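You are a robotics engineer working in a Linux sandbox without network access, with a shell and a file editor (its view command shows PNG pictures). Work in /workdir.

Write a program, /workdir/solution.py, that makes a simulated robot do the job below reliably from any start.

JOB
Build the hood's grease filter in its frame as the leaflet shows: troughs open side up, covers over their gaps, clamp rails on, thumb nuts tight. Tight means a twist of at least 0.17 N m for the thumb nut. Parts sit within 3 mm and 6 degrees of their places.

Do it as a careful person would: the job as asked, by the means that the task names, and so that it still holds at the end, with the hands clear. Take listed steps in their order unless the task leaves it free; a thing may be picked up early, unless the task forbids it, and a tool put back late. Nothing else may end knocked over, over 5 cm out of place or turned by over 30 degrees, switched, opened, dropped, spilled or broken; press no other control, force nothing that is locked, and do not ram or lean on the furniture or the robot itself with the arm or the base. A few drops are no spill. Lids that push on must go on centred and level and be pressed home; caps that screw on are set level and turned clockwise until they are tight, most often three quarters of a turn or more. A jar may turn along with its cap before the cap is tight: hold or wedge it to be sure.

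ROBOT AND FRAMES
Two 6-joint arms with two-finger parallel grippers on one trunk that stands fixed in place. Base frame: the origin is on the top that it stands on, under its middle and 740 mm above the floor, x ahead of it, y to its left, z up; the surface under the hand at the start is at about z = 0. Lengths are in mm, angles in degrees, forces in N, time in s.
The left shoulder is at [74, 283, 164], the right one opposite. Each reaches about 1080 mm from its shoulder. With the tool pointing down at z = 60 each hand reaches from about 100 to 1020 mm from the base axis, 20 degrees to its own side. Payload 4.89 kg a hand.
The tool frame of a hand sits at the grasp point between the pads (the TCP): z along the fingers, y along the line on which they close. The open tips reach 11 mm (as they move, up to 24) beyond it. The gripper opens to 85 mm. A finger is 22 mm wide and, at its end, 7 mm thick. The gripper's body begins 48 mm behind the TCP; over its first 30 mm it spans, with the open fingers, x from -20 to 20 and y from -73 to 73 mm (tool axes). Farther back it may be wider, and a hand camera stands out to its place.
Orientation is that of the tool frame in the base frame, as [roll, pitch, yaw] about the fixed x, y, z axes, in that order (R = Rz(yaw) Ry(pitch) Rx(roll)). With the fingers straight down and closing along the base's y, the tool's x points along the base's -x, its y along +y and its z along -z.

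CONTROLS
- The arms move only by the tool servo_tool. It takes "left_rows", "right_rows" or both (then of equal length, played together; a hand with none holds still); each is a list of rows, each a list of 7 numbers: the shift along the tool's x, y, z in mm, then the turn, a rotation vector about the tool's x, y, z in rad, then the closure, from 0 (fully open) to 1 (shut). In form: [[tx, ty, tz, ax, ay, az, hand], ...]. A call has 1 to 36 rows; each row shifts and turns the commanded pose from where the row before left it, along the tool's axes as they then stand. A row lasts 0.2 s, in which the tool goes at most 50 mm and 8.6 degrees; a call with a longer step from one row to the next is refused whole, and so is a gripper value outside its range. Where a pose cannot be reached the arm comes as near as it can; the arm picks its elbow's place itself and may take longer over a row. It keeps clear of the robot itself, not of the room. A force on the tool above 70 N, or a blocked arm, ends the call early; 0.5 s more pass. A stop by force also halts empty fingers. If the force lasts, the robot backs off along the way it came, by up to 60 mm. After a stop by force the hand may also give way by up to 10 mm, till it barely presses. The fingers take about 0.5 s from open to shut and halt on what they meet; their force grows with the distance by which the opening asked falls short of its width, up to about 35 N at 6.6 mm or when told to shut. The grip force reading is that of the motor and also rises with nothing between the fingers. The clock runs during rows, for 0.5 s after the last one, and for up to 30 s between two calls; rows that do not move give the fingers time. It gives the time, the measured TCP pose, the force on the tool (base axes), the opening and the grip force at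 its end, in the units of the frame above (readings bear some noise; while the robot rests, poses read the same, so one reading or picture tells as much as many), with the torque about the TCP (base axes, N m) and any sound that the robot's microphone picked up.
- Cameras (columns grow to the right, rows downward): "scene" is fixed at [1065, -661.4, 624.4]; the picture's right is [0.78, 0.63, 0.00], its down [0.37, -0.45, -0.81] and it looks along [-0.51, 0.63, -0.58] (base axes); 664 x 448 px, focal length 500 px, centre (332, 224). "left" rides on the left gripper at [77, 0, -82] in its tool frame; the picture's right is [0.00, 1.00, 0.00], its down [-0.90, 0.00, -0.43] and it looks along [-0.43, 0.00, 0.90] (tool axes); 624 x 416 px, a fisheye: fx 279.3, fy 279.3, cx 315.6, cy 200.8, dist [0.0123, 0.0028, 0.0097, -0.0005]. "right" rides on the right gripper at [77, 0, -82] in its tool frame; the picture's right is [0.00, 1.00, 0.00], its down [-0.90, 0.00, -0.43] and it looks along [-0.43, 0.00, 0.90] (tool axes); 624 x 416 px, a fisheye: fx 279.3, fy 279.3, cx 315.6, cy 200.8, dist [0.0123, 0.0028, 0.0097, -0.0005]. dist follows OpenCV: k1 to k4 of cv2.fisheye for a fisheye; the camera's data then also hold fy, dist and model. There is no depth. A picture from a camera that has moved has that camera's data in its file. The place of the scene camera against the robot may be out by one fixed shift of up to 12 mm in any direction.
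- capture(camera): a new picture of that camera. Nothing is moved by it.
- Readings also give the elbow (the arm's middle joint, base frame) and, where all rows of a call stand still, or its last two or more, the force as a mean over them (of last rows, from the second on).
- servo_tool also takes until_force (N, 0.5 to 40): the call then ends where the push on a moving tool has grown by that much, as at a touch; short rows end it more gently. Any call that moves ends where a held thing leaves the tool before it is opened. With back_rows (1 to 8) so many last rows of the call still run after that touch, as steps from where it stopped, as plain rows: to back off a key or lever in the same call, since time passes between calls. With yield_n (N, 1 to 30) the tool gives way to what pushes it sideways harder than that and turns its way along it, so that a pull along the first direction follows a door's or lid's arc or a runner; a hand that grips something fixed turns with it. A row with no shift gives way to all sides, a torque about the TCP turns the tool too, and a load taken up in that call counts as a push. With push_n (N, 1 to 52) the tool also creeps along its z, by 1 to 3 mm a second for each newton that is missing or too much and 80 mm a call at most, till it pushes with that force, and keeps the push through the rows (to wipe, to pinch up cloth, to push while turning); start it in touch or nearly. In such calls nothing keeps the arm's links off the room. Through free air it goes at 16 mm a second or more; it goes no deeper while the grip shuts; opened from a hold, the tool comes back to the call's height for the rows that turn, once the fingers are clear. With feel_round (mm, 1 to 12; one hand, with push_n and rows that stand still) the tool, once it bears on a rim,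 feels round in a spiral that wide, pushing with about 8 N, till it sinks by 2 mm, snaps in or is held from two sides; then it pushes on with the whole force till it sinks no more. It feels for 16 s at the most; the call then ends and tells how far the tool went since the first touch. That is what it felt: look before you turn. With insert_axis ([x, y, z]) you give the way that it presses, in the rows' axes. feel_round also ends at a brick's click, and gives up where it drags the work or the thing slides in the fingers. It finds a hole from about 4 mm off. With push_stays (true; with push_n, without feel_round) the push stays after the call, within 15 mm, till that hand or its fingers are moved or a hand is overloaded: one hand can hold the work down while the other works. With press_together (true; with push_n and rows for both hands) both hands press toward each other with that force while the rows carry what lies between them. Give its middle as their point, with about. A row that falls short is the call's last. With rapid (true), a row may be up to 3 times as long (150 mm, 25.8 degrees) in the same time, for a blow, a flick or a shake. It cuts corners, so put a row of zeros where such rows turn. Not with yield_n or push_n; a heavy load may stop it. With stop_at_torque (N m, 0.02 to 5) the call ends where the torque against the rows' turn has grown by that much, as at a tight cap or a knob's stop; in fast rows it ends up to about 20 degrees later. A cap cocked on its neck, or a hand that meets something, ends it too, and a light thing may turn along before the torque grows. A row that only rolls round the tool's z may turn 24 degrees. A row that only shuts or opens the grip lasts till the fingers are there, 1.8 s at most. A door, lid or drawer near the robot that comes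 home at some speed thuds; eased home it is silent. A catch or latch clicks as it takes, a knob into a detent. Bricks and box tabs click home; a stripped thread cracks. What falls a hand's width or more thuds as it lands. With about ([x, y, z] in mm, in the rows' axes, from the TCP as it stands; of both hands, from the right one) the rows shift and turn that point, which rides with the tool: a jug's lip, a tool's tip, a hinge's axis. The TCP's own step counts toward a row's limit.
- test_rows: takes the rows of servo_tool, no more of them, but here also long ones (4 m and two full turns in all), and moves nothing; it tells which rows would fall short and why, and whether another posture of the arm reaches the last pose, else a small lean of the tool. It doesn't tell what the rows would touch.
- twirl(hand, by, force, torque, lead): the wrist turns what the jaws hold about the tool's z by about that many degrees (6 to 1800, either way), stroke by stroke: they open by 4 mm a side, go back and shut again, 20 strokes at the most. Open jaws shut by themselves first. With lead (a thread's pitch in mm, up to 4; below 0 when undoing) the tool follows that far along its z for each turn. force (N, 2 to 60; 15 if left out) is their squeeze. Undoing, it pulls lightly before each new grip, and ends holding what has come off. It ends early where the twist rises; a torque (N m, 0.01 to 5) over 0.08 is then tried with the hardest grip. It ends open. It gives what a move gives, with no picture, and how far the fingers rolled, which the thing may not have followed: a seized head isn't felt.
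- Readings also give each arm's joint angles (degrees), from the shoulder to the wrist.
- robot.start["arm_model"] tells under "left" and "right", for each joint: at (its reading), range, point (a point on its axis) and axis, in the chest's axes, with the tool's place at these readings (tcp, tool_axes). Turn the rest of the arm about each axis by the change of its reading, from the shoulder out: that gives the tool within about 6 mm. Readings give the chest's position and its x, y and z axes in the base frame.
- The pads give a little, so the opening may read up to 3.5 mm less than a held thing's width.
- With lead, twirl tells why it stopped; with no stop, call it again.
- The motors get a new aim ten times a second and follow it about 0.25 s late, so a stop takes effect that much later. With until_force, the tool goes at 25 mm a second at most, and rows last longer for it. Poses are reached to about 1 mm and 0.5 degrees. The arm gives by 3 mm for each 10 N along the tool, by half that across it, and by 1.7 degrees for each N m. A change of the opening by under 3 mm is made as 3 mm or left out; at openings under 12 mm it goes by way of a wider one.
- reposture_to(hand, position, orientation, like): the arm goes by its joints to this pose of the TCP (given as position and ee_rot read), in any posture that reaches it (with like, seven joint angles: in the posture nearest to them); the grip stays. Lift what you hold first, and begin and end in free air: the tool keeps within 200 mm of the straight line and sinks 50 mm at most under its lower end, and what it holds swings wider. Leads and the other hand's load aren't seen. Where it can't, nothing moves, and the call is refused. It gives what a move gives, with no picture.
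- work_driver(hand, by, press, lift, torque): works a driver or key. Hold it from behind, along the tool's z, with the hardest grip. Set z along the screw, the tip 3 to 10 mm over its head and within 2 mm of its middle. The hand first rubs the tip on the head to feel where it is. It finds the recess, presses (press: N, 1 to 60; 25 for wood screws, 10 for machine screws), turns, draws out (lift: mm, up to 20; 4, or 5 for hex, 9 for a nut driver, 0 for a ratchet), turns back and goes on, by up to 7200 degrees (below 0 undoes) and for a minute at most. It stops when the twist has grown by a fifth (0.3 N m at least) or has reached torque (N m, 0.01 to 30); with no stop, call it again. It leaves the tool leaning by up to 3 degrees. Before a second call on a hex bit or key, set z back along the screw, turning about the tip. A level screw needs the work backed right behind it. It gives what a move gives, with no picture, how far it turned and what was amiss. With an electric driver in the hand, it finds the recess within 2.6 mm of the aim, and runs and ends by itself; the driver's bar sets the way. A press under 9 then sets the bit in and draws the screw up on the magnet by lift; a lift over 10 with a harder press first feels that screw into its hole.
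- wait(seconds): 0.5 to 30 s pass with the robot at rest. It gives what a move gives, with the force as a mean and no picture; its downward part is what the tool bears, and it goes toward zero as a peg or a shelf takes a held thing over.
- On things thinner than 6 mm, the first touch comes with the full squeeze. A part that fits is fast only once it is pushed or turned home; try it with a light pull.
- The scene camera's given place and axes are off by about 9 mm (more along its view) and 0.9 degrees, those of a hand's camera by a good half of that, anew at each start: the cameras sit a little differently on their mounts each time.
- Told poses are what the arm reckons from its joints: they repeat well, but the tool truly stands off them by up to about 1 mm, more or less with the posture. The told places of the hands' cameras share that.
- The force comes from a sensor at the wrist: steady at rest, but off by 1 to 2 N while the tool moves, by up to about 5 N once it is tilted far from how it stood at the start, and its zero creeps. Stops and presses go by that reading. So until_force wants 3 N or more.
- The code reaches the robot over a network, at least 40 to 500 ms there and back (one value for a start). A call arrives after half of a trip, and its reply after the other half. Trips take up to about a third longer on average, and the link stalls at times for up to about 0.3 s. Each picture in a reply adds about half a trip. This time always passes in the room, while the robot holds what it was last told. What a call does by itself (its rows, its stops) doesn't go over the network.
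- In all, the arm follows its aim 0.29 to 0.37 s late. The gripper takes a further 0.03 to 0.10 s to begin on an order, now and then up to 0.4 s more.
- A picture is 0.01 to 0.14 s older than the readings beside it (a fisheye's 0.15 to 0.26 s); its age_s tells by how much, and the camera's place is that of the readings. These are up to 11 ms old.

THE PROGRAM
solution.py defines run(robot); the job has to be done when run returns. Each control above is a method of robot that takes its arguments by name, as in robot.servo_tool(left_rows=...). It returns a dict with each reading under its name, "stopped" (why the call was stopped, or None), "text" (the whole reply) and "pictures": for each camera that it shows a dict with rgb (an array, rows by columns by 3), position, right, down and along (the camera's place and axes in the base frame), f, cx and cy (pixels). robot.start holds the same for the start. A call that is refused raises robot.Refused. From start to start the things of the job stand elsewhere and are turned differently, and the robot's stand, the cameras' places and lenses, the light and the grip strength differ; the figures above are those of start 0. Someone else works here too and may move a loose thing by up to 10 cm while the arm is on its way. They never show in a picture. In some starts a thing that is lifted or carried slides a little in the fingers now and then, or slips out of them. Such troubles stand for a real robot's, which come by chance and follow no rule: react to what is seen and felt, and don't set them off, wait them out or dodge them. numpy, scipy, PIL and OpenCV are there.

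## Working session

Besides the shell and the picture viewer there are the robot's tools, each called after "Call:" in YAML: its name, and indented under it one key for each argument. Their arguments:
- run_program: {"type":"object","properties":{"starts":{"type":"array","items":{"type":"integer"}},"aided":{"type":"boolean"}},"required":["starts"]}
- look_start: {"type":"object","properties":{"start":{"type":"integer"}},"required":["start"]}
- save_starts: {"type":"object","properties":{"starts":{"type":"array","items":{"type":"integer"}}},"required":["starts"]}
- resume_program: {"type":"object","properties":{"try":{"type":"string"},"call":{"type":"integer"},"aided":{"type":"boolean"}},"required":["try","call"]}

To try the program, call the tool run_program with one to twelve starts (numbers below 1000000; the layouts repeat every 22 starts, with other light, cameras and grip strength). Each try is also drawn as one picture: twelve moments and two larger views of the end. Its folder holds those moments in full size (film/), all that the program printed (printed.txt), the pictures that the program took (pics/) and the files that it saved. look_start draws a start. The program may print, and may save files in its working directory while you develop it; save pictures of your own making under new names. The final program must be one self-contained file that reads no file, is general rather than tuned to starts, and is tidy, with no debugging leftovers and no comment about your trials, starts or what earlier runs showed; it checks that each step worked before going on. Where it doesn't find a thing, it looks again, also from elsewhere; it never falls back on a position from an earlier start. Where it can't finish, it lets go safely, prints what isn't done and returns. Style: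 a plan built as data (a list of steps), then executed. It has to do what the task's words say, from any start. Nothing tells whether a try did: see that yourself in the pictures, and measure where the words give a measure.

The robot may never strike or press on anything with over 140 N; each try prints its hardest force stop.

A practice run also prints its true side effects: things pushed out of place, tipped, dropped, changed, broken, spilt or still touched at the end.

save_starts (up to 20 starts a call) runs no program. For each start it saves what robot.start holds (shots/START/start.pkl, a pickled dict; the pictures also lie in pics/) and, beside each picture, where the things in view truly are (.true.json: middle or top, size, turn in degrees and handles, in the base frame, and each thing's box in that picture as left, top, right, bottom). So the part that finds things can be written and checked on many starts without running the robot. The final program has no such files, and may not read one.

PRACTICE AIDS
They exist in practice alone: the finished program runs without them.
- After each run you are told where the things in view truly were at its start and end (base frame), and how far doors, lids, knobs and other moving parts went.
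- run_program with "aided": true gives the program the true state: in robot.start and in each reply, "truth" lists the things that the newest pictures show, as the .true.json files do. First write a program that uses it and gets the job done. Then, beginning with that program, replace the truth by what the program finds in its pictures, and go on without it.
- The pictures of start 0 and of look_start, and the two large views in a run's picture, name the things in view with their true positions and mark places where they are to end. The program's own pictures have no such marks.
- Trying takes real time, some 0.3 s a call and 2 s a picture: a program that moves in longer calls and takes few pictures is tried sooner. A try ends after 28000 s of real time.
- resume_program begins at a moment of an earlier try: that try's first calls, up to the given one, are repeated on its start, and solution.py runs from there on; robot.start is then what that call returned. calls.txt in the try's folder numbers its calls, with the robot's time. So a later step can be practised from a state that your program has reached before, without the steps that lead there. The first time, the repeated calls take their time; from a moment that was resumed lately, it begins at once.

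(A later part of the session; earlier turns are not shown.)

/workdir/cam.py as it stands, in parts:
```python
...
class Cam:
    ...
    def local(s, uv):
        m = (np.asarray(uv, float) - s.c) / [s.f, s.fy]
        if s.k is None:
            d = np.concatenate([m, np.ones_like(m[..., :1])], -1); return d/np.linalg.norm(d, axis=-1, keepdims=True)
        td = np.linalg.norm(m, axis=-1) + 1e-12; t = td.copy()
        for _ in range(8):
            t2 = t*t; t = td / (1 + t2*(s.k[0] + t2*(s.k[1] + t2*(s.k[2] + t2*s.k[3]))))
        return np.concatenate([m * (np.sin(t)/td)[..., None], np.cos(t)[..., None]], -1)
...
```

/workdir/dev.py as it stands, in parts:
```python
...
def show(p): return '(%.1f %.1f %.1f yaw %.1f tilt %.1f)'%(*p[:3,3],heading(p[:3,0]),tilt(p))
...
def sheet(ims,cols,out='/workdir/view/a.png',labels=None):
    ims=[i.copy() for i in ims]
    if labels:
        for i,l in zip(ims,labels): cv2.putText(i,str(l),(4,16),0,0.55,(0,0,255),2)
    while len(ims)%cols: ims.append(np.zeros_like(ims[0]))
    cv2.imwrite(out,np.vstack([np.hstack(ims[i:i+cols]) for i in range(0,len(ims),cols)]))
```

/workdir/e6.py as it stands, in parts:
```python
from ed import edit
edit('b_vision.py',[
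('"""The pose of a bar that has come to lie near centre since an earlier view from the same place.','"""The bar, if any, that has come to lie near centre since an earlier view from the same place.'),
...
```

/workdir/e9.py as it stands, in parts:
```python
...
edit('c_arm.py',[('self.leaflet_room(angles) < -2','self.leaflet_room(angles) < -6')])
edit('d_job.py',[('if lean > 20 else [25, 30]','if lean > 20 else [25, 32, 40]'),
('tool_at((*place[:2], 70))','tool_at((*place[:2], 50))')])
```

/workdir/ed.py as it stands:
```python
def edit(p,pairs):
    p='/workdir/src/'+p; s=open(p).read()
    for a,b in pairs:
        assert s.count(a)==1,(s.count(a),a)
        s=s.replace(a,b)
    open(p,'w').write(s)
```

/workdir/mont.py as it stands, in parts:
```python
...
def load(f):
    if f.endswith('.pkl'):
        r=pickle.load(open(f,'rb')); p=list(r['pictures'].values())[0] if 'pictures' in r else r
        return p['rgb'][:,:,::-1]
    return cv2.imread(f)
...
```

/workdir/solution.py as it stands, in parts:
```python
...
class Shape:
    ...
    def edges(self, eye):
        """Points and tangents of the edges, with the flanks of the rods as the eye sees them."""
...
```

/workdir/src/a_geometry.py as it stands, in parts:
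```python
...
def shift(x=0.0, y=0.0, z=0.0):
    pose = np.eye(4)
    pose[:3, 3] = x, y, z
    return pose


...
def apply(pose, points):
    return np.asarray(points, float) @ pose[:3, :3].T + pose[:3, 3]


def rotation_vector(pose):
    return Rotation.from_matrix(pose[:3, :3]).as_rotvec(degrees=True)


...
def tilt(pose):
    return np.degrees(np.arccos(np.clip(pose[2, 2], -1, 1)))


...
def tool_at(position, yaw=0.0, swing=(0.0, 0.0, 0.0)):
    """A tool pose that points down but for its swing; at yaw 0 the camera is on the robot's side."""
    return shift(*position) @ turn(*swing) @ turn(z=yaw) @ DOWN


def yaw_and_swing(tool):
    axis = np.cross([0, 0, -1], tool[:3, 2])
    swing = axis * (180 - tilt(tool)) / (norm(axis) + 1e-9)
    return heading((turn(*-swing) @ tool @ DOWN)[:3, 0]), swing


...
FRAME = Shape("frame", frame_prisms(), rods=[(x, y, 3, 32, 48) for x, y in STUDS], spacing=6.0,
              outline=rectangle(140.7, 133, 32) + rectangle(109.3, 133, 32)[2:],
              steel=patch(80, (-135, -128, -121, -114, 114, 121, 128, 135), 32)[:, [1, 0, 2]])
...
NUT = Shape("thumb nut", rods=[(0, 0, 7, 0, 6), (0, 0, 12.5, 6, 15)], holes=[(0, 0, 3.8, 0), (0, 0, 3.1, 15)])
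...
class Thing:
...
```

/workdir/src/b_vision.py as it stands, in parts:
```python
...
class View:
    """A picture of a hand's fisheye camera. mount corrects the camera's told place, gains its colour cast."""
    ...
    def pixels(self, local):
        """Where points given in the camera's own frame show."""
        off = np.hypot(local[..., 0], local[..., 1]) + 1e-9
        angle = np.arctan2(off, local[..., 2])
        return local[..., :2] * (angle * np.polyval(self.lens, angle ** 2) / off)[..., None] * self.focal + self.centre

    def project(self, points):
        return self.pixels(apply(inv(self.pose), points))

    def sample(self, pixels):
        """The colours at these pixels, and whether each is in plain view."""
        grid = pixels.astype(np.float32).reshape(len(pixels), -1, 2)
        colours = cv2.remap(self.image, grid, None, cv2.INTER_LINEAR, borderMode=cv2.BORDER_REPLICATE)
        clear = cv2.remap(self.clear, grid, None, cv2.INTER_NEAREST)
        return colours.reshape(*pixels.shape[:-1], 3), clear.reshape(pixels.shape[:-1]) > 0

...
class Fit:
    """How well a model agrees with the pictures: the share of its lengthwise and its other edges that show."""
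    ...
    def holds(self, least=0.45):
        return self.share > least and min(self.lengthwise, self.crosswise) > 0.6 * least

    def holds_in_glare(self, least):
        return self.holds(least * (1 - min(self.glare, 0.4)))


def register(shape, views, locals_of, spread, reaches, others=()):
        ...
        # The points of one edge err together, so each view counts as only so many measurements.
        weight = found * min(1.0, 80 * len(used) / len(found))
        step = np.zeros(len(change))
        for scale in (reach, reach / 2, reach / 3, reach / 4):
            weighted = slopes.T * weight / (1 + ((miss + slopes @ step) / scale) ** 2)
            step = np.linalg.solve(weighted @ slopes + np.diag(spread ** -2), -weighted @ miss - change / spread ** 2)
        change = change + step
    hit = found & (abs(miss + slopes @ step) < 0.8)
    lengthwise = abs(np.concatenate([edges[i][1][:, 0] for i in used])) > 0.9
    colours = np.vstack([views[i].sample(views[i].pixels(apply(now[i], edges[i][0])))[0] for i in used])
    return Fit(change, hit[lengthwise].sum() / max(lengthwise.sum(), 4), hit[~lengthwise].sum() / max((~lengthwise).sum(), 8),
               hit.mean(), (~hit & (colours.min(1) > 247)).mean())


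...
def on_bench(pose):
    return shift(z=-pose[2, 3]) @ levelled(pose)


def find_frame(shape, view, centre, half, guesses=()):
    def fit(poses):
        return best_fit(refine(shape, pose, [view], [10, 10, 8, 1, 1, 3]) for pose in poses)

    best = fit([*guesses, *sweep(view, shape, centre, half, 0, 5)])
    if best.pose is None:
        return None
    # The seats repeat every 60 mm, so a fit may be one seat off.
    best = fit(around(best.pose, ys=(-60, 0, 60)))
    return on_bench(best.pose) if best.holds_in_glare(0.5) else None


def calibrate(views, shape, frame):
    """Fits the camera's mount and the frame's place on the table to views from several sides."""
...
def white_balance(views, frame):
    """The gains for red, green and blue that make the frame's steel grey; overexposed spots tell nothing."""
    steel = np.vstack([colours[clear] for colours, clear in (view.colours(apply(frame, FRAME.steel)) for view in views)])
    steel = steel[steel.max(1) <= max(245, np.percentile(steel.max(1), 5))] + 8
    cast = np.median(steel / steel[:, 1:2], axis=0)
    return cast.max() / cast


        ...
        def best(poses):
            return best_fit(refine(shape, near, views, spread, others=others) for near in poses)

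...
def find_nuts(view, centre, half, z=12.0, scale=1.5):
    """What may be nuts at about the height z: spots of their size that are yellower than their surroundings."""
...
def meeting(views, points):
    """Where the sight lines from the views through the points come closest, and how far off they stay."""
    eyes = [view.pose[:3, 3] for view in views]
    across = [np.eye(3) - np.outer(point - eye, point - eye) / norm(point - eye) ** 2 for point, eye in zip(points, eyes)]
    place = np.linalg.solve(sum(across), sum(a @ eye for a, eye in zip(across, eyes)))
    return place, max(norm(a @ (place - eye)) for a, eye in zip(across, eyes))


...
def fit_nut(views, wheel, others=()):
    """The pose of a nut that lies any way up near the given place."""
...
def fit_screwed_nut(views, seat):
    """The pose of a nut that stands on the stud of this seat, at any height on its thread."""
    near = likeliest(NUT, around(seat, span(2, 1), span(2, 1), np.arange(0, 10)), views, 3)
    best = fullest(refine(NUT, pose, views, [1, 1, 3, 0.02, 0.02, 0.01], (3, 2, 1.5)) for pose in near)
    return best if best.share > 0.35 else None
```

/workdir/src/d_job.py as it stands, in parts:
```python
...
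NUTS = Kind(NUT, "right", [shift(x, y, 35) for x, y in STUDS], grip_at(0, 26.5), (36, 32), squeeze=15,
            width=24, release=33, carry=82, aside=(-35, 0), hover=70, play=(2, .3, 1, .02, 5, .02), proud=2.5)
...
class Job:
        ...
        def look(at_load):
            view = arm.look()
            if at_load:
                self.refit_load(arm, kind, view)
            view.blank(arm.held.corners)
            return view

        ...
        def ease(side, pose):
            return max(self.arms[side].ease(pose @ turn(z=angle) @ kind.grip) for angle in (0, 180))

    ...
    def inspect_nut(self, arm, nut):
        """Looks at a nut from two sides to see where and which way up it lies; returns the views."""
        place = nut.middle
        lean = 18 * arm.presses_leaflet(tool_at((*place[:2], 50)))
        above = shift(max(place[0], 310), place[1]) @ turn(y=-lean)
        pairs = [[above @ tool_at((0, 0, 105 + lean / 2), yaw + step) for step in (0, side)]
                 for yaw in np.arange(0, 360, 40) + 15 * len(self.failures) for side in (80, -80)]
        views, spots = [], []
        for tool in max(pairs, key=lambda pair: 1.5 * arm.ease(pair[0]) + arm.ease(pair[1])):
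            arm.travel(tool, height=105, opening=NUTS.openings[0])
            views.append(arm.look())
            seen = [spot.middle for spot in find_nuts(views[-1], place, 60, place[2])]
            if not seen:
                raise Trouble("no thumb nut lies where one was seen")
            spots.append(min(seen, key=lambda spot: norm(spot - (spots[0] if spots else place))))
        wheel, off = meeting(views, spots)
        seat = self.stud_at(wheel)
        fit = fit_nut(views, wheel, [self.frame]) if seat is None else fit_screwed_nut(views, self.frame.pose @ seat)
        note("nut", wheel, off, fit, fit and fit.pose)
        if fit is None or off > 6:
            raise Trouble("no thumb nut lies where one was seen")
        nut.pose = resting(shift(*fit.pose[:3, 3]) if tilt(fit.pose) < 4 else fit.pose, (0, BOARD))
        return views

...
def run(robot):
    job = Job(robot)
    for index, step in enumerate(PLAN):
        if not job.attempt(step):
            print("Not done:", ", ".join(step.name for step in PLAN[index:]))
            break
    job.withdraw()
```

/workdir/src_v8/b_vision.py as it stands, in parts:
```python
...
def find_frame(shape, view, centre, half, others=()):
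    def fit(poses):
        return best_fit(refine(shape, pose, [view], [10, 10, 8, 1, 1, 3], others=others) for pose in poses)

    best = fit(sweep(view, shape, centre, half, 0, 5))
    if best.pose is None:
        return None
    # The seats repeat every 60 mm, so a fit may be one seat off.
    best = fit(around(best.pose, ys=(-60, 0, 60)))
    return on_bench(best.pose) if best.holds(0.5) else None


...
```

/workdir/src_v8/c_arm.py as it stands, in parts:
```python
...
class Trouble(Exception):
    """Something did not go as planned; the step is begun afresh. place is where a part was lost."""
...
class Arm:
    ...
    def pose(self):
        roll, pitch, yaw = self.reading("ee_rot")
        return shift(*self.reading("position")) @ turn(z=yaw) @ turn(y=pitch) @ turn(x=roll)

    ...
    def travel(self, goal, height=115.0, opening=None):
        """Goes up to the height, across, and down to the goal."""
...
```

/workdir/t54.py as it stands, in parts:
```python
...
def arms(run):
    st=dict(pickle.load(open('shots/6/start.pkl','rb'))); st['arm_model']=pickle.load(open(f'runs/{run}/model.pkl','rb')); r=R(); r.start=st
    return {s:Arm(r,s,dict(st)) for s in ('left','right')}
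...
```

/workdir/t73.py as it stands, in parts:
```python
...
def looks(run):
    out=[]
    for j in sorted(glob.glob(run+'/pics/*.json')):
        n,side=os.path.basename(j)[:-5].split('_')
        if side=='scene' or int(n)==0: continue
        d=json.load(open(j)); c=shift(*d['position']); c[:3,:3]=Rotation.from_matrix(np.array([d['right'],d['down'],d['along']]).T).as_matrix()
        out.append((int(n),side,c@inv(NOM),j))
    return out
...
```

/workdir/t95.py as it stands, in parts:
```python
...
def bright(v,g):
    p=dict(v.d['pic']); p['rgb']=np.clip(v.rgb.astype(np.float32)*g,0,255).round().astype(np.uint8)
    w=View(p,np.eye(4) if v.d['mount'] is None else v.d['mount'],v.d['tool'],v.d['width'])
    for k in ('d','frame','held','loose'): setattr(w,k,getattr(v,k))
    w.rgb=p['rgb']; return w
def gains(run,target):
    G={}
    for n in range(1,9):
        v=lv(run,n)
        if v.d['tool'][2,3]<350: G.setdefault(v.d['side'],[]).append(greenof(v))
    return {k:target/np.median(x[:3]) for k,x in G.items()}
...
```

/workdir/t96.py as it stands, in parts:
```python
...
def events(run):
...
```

View /workdir/view/a.png

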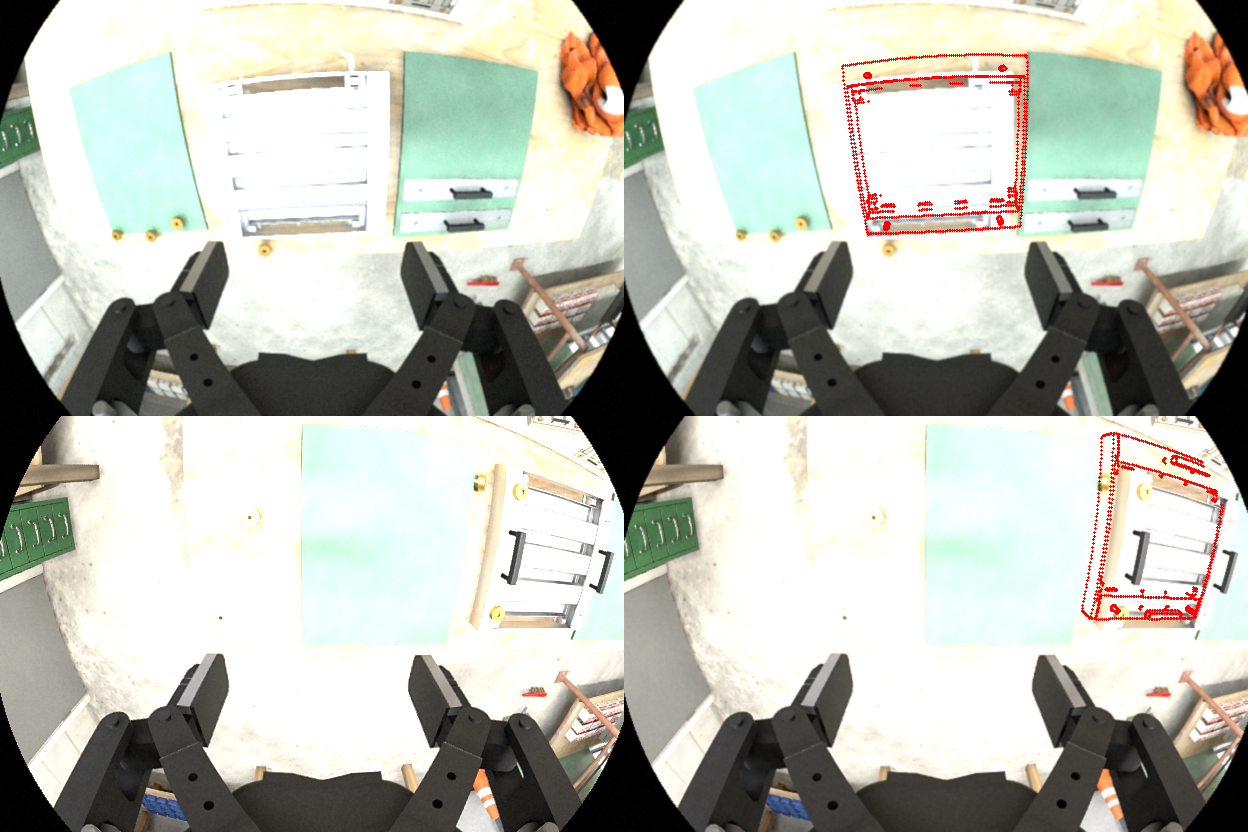

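```bash
cd /workdir; python3 - <<'E'
from ed import edit
edit('b_vision.py',[
('''    return on_bench(best.pose) if best.holds_in_glare(0.5) else None''','''    return on_bench(best.pose) if best.holds(0.5) else None'''),
])
E
cat > t101.py <<'E'
from t96 import *
def survey():
    Ls=looks('runs/030_start5513')
    for k in range(0,30,3):
        vs=[View(pic(l[3]),np.eye(4),l[2],85) for l in Ls[k:k+3]]
        p=find_frame(FRAME,vs[0],(480,40),200); m=calibrate(vs,FRAME,p)
        if m is not None:
            for v in vs: v.pose=v.told@m[0]
        print(k,m and (show(m[1]),m[0][:3,3].round(1),rotation_vector(m[0]).round(2),white_balance(vs,m[1])),flush=True)
def nuts(run):
    cv2.setNumThreads(1); G=gains(run,222); out=[]
    for k,n,w,rest,ps in events(run):
        if w!='nut' or not ps: continue
        res=[]
        for b in (0,1):
            views=[lv(run,n-1),lv(run,n)]; fr=views[1].frame
            if b: views=[bright(v,G[v.d['side']]) for v in views]
            place=apply(ps[0],NUT.middle)+[2,2,0]; spots=[]
            for v in views:
                seen=[s.middle for s in find_nuts(v,place,60,place[2])]
                if seen: spots.append(min(seen,key=lambda s:norm(s-(spots[0] if spots else place))))
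            if len(spots)<2: res.append('unseen'); continue
            wheel,off=meeting(views,spots); local=apply(inv(fr.pose),wheel)
            seat=next((seat for seat in NUTS.seats if norm((local - seat[:3, 3])[:2]) < 9 and local[2] > 28), None)
            f=fit_nut(views,wheel,[fr]) if seat is None else fit_screwed_nut(views,fr.pose@seat)
            res.append('nofit' if f is None else 'off %.1f d %s tilt %.0f %.2f'%(off,(f.pose-ps[0])[:3,3].round(1),tilt(f.pose),f.share))
        out.append('%s %d z%.0f tilt %.0f | %s | %s'%(run[-4:],n,ps[0][2,3],tilt(ps[0]),*res))
    return out
def job(x): return survey() if x is None else nuts(x)
if __name__=='__main__':
    for o in Pool(2).imap(job,[None]+[os.path.basename(r) for r in sorted(glob.glob('runs/021_*'))]):
        if o: print('\n'.join(o),flush=True)
E
time OMP_NUM_THREADS=1 OPENBLAS_NUM_THREADS=1 timeout 400 python3 t101.py
```

```text
0 ('(480.3 2.9 0.0 yaw 88.2 tilt 0.0)', array([ 6.9, -2. , -4.6]), array([ 0.06, -0.3 , -0.5 ]), array([1., 1., 1.], dtype=float32))
3 ('(480.5 3.0 0.0 yaw 88.3 tilt 0.0)', array([ 6.6, -2. , -5.2]), array([ 0.05, -0.2 , -0.56]), array([1., 1., 1.], dtype=float32))
6 ('(480.1 2.8 0.0 yaw 88.1 tilt 0.0)', array([ 6.7, -1.8, -4.6]), array([ 0.07, -0.29, -0.44]), array([1., 1., 1.], dtype=float32))
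9 ('(480.4 2.9 0.0 yaw 88.2 tilt 0.0)', array([ 6.9, -2.5, -4.7]), array([ 0.  , -0.25, -0.51]), array([1., 1., 1.], dtype=float32))
12 ('(480.4 2.7 0.0 yaw 88.2 tilt 0.0)', array([ 6.6, -1.6, -5. ]), array([ 0.08, -0.24, -0.46]), array([1., 1., 1.], dtype=float32))
15 ('(480.3 3.1 0.0 yaw 88.2 tilt 0.0)', array([ 6.4, -2.3, -5. ]), array([-0.01, -0.23, -0.44]), array([1., 1., 1.], dtype=float32))
18 ('(480.4 2.9 0.0 yaw 88.2 tilt 0.0)', array([ 6.7, -1.8, -4.6]), array([ 0.08, -0.29, -0.5 ]), array([1., 1., 1.], dtype=float32))
21 ('(480.2 3.0 0.0 yaw 88.2 tilt 0.0)', array([ 6.3, -1.6, -5. ]), array([ 0.08, -0.23, -0.45]), array([1., 1., 1.], dtype=float32))
24 ('(480.5 2.9 0.0 yaw 88.3 tilt 0.0)', array([ 6.7, -2. , -4.9]), array([ 0.06, -0.19, -0.57]), array([1., 1., 1.], dtype=float32))
27 ('(480.1 2.9 0.0 yaw 88.1 tilt 0.0)', array([ 6.6, -1.9, -4.8]), array([ 0.05, -0.29, -0.44]), array([1., 1., 1.], dtype=float32))
2202 73 z2 tilt 2 | off 0.4 d [ 0.  0. -0.] tilt 1 0.82 | off 0.1 d [ 0.1 -0.1  0. ] tilt 1 0.85
2202 78 z36 tilt 0 | off 0.3 d [-0.  0. -0.] tilt 0 0.83 | off 2.3 d [-0.1 -0.  -0.4] tilt 0 0.77
2202 80 z1 tilt 1 | off 1.7 d [ 0. -0.  0.] tilt 0 0.92 | unseen
2202 84 z10 tilt 1 | off 0.7 d [-0.   0.1 -0. ] tilt 1 0.92 | unseen
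2202 89 z36 tilt 0 | off 0.3 d [ 0. -0. -0.] tilt 0 0.66 | off 0.3 d [-0.1 -0.1 -0.5] tilt 0 0.64
2207 75 z0 tilt 6 | off 0.8 d [-0.9  0.5 -0.1] tilt 2 0.69 | off 0.4 d [ 0.   0.  -0.1] tilt 5 0.71
2207 80 z36 tilt 0 | off 0.6 d [ 0. -0.  0.] tilt 0 0.59 | off 1.1 d [-0.1  0.1 -0.2] tilt 0 0.63
2207 82 z9 tilt 1 | off 0.1 d [ 0.3 -0.   0. ] tilt 1 0.77 | unseen
2207 90 z36 tilt 0 | off 0.2 d [ 0. -0.  0.] tilt 0 0.57 | off 1.0 d [-0.2 -0.  -0.9] tilt 0 0.67
2207 92 z10 tilt 1 | off 0.0 d [0.6 0.6 0. ] tilt 4 0.72 | unseen
2207 97 z36 tilt 0 | off 1.2 d [ 0. -0.  0.] tilt 0 0.56 | off 0.1 d [-0.   0.1 -0. ] tilt 0 0.58
2209 73 z-0 tilt 2 | off 0.4 d [ 0. -0. -0.] tilt 2 0.89 | off 0.0 d [-0.  -0.2 -0.2] tilt 1 0.89
2209 77 z8 tilt 3 | off 0.3 d [ 0.2  0.1 -0.1] tilt 4 0.91 | unseen
2209 83 z36 tilt 0 | off 0.3 d [ 0. -0. -0.] tilt 0 0.82 | off 2.3 d [-0.  -0.  -0.3] tilt 0 0.75
2209 85 z1 tilt 2 | off 0.1 d [ 0.  0. -0.] tilt 2 0.85 | off 0.2 d [-0.2  0.1  0.2] tilt 3 0.88
2209 89 z8 tilt 3 | off 0.2 d [-0.   0.1 -0. ] tilt 3 0.82 | unseen
2209 97 z36 tilt 0 | off 0.3 d [-0. -0.  0.] tilt 0 0.89 | off 2.5 d [ 0.1 -0.1 -0.1] tilt 0 0.89
2209 99 z0 tilt 2 | off 0.1 d [-0.5  0.1  0.2] tilt 1 0.85 | off 1.0 d [-0.6  0.5  0.6] tilt 3 0.82
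2209 105 z36 tilt 0 | off 0.6 d [ 0.  0. -0.] tilt 0 0.81 | off 0.8 d [ 0.   0.1 -0. ] tilt 0 0.81
2209 109 z6 tilt 50 | off 0.0 d [ 0.  -0.  -0.1] tilt 50 0.85 | off 0.0 d [ 0. -0. -0.] tilt 50 0.86
2209 113 z8 tilt 5 | off 0.2 d [ 0. -0.  0.] tilt 5 0.91 | unseen
2209 118 z36 tilt 0 | off 1.8 d [ 0. -0.  0.] tilt 0 0.83 | off 1.8 d [0. 0. 0.] tilt 0 0.84
2217 71 z2 tilt 2 | off 0.4 d [-0. -0.  0.] tilt 2 0.93 | off 0.3 d [ 0.3 -0.1 -0.2] tilt 2 0.84
2217 75 z10 tilt 1 | off 0.5 d [ 0.  0. -0.] tilt 1 0.93 | off 0.5 d [0.2 0.5 0.1] tilt 3 0.79
2217 80 z36 tilt 0 | off 0.3 d [-0. -0. -0.] tilt 0 0.88 | off 0.6 d [ 0.  -0.  -0.2] tilt 0 0.93
2217 82 z10 tilt 2 | off 1.0 d [ 0.1  0.1 -0. ] tilt 3 0.93 | unseen
2217 87 z36 tilt 0 | off 0.3 d [0. 0. 0.] tilt 0 0.88 | off 0.3 d [-0.1  0.1 -0.3] tilt 0 0.90
2217 91 z2 tilt 1 | off 0.4 d [0.1 0.  0. ] tilt 1 0.82 | off 0.4 d [-0.2 -0.3  0.1] tilt 1 0.90
2217 96 z36 tilt 0 | off 0.3 d [0. 0. 0.] tilt 0 0.83 | off 0.3 d [ 0.  0. -0.] tilt 0 0.86
2217 101 z1 tilt 2 | off 0.0 d [-0. -0.  0.] tilt 2 0.94 | off 2.0 d [0.3 0.3 0.2] tilt 4 0.89
2217 106 z37 tilt 0 | off 0.9 d [-0.  0. -0.] tilt 0 0.84 | off 0.9 d [-0.   0.  -0.2] tilt 0 0.84
2220 81 z0 tilt 2 | off 0.4 d [-0.  -0.1 -0.1] tilt 2 0.91 | off 0.4 d [ 0.2 -0.4 -0.1] tilt 4 0.91
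2220 86 z36 tilt 0 | off 0.3 d [-0.  0. -0.] tilt 0 0.86 | off 1.2 d [-0.1  0.  -0.4] tilt 0 0.82
2220 88 z8 tilt 2 | off 0.4 d [ 0.2  0.2 -0.1] tilt 2 0.96 | off 0.7 d [-0.   0.1  0. ] tilt 2 0.90
2220 93 z36 tilt 0 | off 0.3 d [-0.  0. -0.] tilt 0 0.88 | off 1.5 d [ 0.   0.1 -0.3] tilt 0 0.84
2220 97 z1 tilt 1 | off 0.4 d [-0. -0.  0.] tilt 1 0.87 | off 0.4 d [ 0.  -0.1  0. ] tilt 1 0.87
2220 102 z36 tilt 0 | off 0.9 d [0. 0. 0.] tilt 0 0.77 | off 0.5 d [ 0.1  0.  -0.1] tilt 0 0.75
2220 104 z1 tilt 1 | off 0.3 d [ 0.1  0.  -0. ] tilt 1 0.94 | unseen
2220 109 z36 tilt 0 | off 0.3 d [-0. -0.  0.] tilt 0 0.74 | off 0.6 d [ 0.  -0.1 -0. ] tilt 0 0.75
real	0m28.569s
user	0m53.894s
sys	0m0.526s
```

```bash
cd /workdir; cat > t102.py <<'E'
from t96 import *
ims=[];lab=[]
for run,n in (('021_start2202',80),('021_start2202',84),('021_start2207',82),('021_start2209',77),('021_start2217',82),('021_start2220',104)):
    G=gains(run,222); ps=[e[4] for e in events(run) if e[1]==n and e[2]=='nut'][0]; place=apply(ps[0],NUT.middle)
    for m in (n-1,n):
        v0=lv(run,m)
        for v in (v0,bright(v0,G[v0.d['side']])):
            u=v.project(place).astype(int); im=v.rgb[max(0,u[1]-50):u[1]+50,u[0]-50:u[0]+50,::-1]
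            ims.append(cv2.resize(im,(200,200),interpolation=cv2.INTER_CUBIC)); s=find_nuts(v,place,60,place[2]); lab.append('%s %s'%(m,[round(float(x.sure),2) for x in s]))
            print(run,m,v.rgb[u[1]+12,u[0]+12],v.rgb[u[1]+45,u[0]+45])
sheet(ims,4*1+0 if 0 else 8,labels=lab)
E
python3 t102.py
```

```text
021_start2202 79 [121  98  54] [179 158 135]
021_start2202 79 [230 186 103] [255 255 255]
021_start2202 80 [226 206 139] [ 83 103  91]
021_start2202 80 [255 255 255] [158 196 173]
021_start2202 83 [242 203 120] [56 61 54]
021_start2202 83 [255 255 228] [106 116 103]
021_start2202 84 [161 133  74] [30 32 28]
021_start2202 84 [255 253 141] [57 61 53]
021_start2207 81 [252 246 161] [35 34 27]
021_start2207 81 [255 255 255] [61 59 47]
021_start2207 82 [90 74 38] [166 146 112]
021_start2207 82 [157 129  66] [255 254 195]
021_start2209 76 [251 228 139] [33 42 35]
021_start2209 76 [255 255 202] [48 61 51]
021_start2209 77 [253 221 125] [62 68 61]
021_start2209 77 [255 255 182] [90 99 89]
021_start2217 81 [255 248 182] [92 92 84]
021_start2217 81 [255 255 255] [144 144 131]
021_start2217 82 [122  98  50] [ 95 121 100]
021_start2217 82 [191 153  78] [148 189 156]
021_start2220 103 [210 175  98] [70 88 73]
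021_start2220 103 [255 255 149] [106 134 111]
021_start2220 104 [243 220 138] [173 157 133]
021_start2220 104 [255 255 209] [255 238 202]
```

View /workdir/view/a.png

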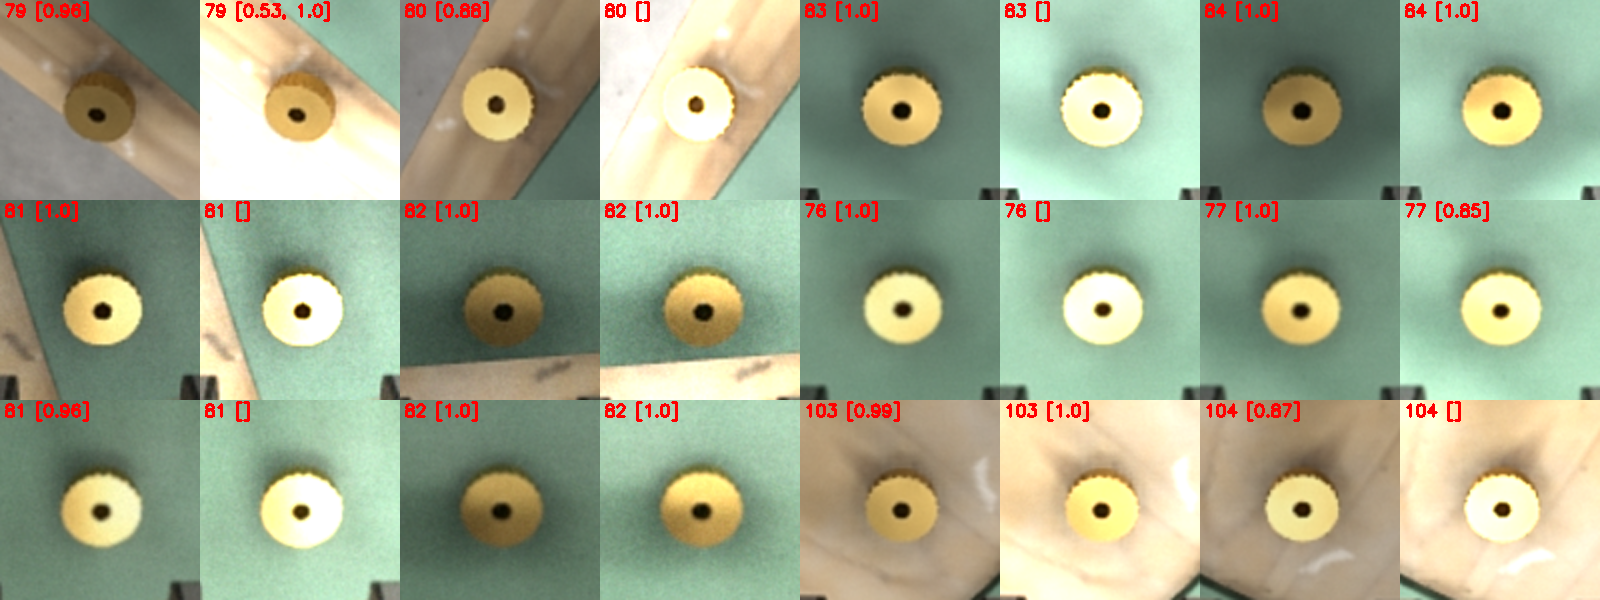

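```bash
cd /workdir; python3 - <<'E'
from ed import edit
edit('d_job.py',[
('''        """Looks at a nut from two sides to see where and which way up it lies; returns the views."""
''','''        """Looks at a nut from two sides to see where and which way up it lies; returns the views.

        Glare may hide it from one side, so there is a third side in reserve.
        """
'''),
('''        pairs = [[above @ tool_at((0, 0, 105 + lean / 2), yaw + step) for step in (0, side)]
                 for yaw in np.arange(0, 360, 40) + 15 * len(self.failures) for side in (80, -80)]
        views, spots = [], []
        for tool in max(pairs, key=lambda pair: 1.5 * arm.ease(pair[0]) + arm.ease(pair[1])):
            arm.travel(tool, height=105, opening=NUTS.openings[0])
            views.append(arm.look())
            seen = [spot.middle for spot in find_nuts(views[-1], place, 60, place[2])]
            if not seen:
                raise Trouble("no thumb nut lies where one was seen")
            spots.append(min(seen, key=lambda spot: norm(spot - (spots[0] if spots else place))))
''','''        tours = [[above @ tool_at((0, 0, 105 + lean / 2), yaw + step * side) for step in (0, 1, 2, -1)]
                 for yaw in np.arange(0, 360, 40) + 15 * len(self.failures) for side in (80, -80)]
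        first, second, *spares = max(tours, key=lambda tour: 1.5 * arm.ease(tour[0]) + arm.ease(tour[1]))
        views, spots = [], []
        for tool in (first, second, None):
            if tool is None and len(views) != 1:
                break
            arm.travel(max(spares, key=arm.ease) if tool is None else tool, height=105, opening=NUTS.openings[0])
            view = arm.look()
            seen = [spot.middle for spot in find_nuts(view, place, 60, place[2])]
            if seen:
                views.append(view)
                spots.append(min(seen, key=lambda spot: norm(spot - (spots[0] if spots else place))))
        if len(views) < 2:
            raise Trouble("no thumb nut lies where one was seen")
'''),
])
E
grep -n "def inspect_nut" -A34 src/d_job.py
```

```text
509:    def inspect_nut(self, arm, nut):
510-        """Looks at a nut from two sides to see where and which way up it lies; returns the views.
511-
512-        Glare may hide it from one side, so there is a third side in reserve.
513-        """
514-        place = nut.middle
515-        lean = 18 * arm.presses_leaflet(tool_at((*place[:2], 50)))
516-        above = shift(max(place[0], 310), place[1]) @ turn(y=-lean)
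517-        tours = [[above @ tool_at((0, 0, 105 + lean / 2), yaw + step * side) for step in (0, 1, 2, -1)]
518-                 for yaw in np.arange(0, 360, 40) + 15 * len(self.failures) for side in (80, -80)]
519-        first, second, *spares = max(tours, key=lambda tour: 1.5 * arm.ease(tour[0]) + arm.ease(tour[1]))
520-        views, spots = [], []
521-        for tool in (first, second, None):
522-            if tool is None and len(views) != 1:
523-                break
524-            arm.travel(max(spares, key=arm.ease) if tool is None else tool, height=105, opening=NUTS.openings[0])
525-            view = arm.look()
526-            seen = [spot.middle for spot in find_nuts(view, place, 60, place[2])]
527-            if seen:
528-                views.append(view)
529-                spots.append(min(seen, key=lambda spot: norm(spot - (spots[0] if spots else place))))
530-        if len(views) < 2:
531-            raise Trouble("no thumb nut lies where one was seen")
532-        wheel, off = meeting(views, spots)
533-        seat = self.stud_at(wheel)
534-        fit = fit_nut(views, wheel, [self.frame]) if seat is None else fit_screwed_nut(views, self.frame.pose @ seat)
535-        note("nut", wheel, off, fit, fit and fit.pose)
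536-        if fit is None or off > 6:
537-            raise Trouble("no thumb nut lies where one was seen")
538-        nut.pose = resting(shift(*fit.pose[:3, 3]) if tilt(fit.pose) < 4 else fit.pose, (0, BOARD))
539-        return views
540-
541-    def nut_grip(self, arm, nut, grips, view):
542-        """The best of these grips (the tool's pose on the nut, a bonus), and the opening for it."""
543-        def merit(choice):
```

```bash
cd /workdir; python3 - <<'E'
from ed import edit
edit('d_job.py',[
('''        """
        place = nut.middle
        lean = 18''','''        """
        def look(tool):
            arm.travel(tool, height=105, opening=NUTS.openings[0])
            view = arm.look()
            seen = [spot.middle for spot in find_nuts(view, place, 60, place[2])]
            if seen:
                views.append(view)
                spots.append(min(seen, key=lambda spot: norm(spot - (spots[0] if spots else place))))

        place, views, spots = nut.middle, [], []
        lean = 18'''),
('''        views, spots = [], []
        for tool in (first, second, None):
            if tool is None and len(views) != 1:
                break
            arm.travel(max(spares, key=arm.ease) if tool is None else tool, height=105, opening=NUTS.openings[0])
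            view = arm.look()
            seen = [spot.middle for spot in find_nuts(view, place, 60, place[2])]
            if seen:
                views.append(view)
                spots.append(min(seen, key=lambda spot: norm(spot - (spots[0] if spots else place))))
''','''        look(first)
        look(second)
        if len(views) == 1:
            look(max(spares, key=arm.ease))
'''),
])
edit('b_vision.py',[
('''    lengthwise = abs(np.concatenate([edges[i][1][:, 0] for i in used])) > 0.9
    colours = np.vstack([views[i].sample(views[i].pixels(apply(now[i], edges[i][0])))[0] for i in used])
    return Fit(change, hit[lengthwise].sum() / max(lengthwise.sum(), 4), hit[~lengthwise].sum() / max((~lengthwise).sum(), 8),
               hit.mean(), (~hit & (colours.min(1) > 247)).mean())
''','''    lengthwise = abs(np.concatenate([edges[i][1][:, 0] for i in used])) > 0.9
    white = np.vstack([views[i].sample(views[i].pixels(apply(now[i], edges[i][0])))[0] for i in used]).min(1) > 247
    return Fit(change, hit[lengthwise].sum() / max(lengthwise.sum(), 4),
               hit[~lengthwise].sum() / max((~lengthwise).sum(), 8), hit.mean(), (white & ~hit).mean())
'''),
])
E
./mkfinal.sh && python3 chk.py; diff solution_v8.txt solution.py; cat mkfinal.sh; ls *.py | grep -i mock; grep -ln "class Fake\|class Mock\|class Sim" *.py
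```

```text
1720 solution.py
fd3119bba5283429aa9c046a2ef35726  solution.py
undefined {}
attrs set()
unused ['run']
long []
157a158
>             loaded.outline = self.outline[:4]
387a389
>     glare: float = 0.0  # the share that cannot show, as the picture is burnt out there
392a395,397
>     def holds_in_glare(self, least):
>         return self.holds(least * (1 - min(self.glare, 0.4)))
> 
427a433
>     white = np.vstack([views[i].sample(views[i].pixels(apply(now[i], edges[i][0])))[0] for i in used]).min(1) > 247
429c435
<                hit[~lengthwise].sum() / max((~lengthwise).sum(), 8), hit.mean())
---
>                hit[~lengthwise].sum() / max((~lengthwise).sum(), 8), hit.mean(), (white & ~hit).mean())
514c520
< def find_frame(shape, view, centre, half, others=()):
---
> def find_frame(shape, view, centre, half, guesses=()):
516c522
<         return best_fit(refine(shape, pose, [view], [10, 10, 8, 1, 1, 3], others=others) for pose in poses)
---
>         return best_fit(refine(shape, pose, [view], [10, 10, 8, 1, 1, 3]) for pose in poses)
518c524
<     best = fit(sweep(view, shape, centre, half, 0, 5))
---
>     best = fit([*guesses, *sweep(view, shape, centre, half, 0, 5)])
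539c545
<         if not best.holds(0.5):
---
>         if not best.holds_in_glare(0.5):
546c552
<     return poses(start + fit.change) if fit.holds(0.55) else None
---
>     return poses(start + fit.change) if fit.holds_in_glare(0.55) else None
1085c1091
<             pose = find_frame(shape, view, (480, 40), 200)
---
>             pose = find_frame(shape, view, (480, 40), 200, [self.frame.pose] if self.frame else [])
1112c1118
<         if not fit.holds(0.4):
---
>         if not fit.holds_in_glare(0.4):
1471,1472c1477,1489
<         """Looks at a nut from two sides to see where and which way up it lies; returns the views."""
<         place = nut.middle
---
>         """Looks at a nut from two sides to see where and which way up it lies; returns the views.
> 
>         Glare may hide it from one side, so there is a third side in reserve.
>         """
>         def look(tool):
>             arm.travel(tool, height=105, opening=NUTS.openings[0])
>             view = arm.look()
>             seen = [spot.middle for spot in find_nuts(view, place, 60, place[2])]
>             if seen:
>                 views.append(view)
>                 spots.append(min(seen, key=lambda spot: norm(spot - (spots[0] if spots else place))))
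> 
>         place, views, spots = nut.middle, [], []
1475c1492
<         pairs = [[above @ tool_at((0, 0, 105 + lean / 2), yaw + step) for step in (0, side)]
---
>         tours = [[above @ tool_at((0, 0, 105 + lean / 2), yaw + step * side) for step in (0, 1, 2, -1)]
1477,1484c1494,1500
<         views, spots = [], []
<         for tool in max(pairs, key=lambda pair: 1.5 * arm.ease(pair[0]) + arm.ease(pair[1])):
<             arm.travel(tool, height=105, opening=NUTS.openings[0])
<             views.append(arm.look())
<             seen = [spot.middle for spot in find_nuts(views[-1], place, 60, place[2])]
<             if not seen:
<                 raise Trouble("no thumb nut lies where one was seen")
<             spots.append(min(seen, key=lambda spot: norm(spot - (spots[0] if spots else place))))
---
>         first, second, *spares = max(tours, key=lambda tour: 1.5 * arm.ease(tour[0]) + arm.ease(tour[1]))
>         look(first)
>         look(second)
>         if len(views) == 1:
>             look(max(spares, key=arm.ease))
>         if len(views) < 2:
>             raise Trouble("no thumb nut lies where one was seen")
#!/bin/bash
cd /workdir; cat src/[a-z]_*.py | grep -v '^ *note(' > solution.py; python3 -m py_compile solution.py && wc -l solution.py && md5sum solution.py
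```

```bash
cd /workdir; cat > t103.py <<'E'
from t96 import *
run='021_start2217'; G=gains(run,222); ps=[e[4] for e in events(run) if e[1]==82 and e[2]=='nut'][0]
st=pickle.load(open('shots/8017/start.pkl','rb'))
class R: start=st
for seq in ([bright(lv(run,81),G['right']),bright(lv(run,82),G['right']),lv(run,81)],[lv(run,81),lv(run,82)]):
    job=Job(R()); arm=job.arms['right']; job.frame=seq[0].frame; it=iter(seq)
    arm.look=lambda: next(it); arm.travel=lambda tool,**k: print('  to',tool[:3,3].round(),'yaw %.0f ease %.0f'%(yaw_and_swing(tool)[0],arm.ease(tool)))
    nut=Thing(NUT,ps[0]@shift(3,2)); vs=job.inspect_nut(arm,nut); print(len(vs),show(nut.pose),show(ps[0]))
E
python3 t103.py
```

```text
  to [ 619. -219.  105.] yaw 0 ease 25
  to [ 619. -219.  105.] yaw -80 ease 23
  to [ 619. -219.  105.] yaw 80 ease 23
2 (621.5 -221.6 8.0 yaw 0.0 tilt 0.0) (621.4 -221.6 9.8 yaw 90.2 tilt 2.0)
  to [ 619. -219.  105.] yaw 0 ease 25
  to [ 619. -219.  105.] yaw -80 ease 23
2 (621.4 -221.6 8.0 yaw 0.0 tilt 0.0) (621.4 -221.6 9.8 yaw 90.2 tilt 2.0)
```

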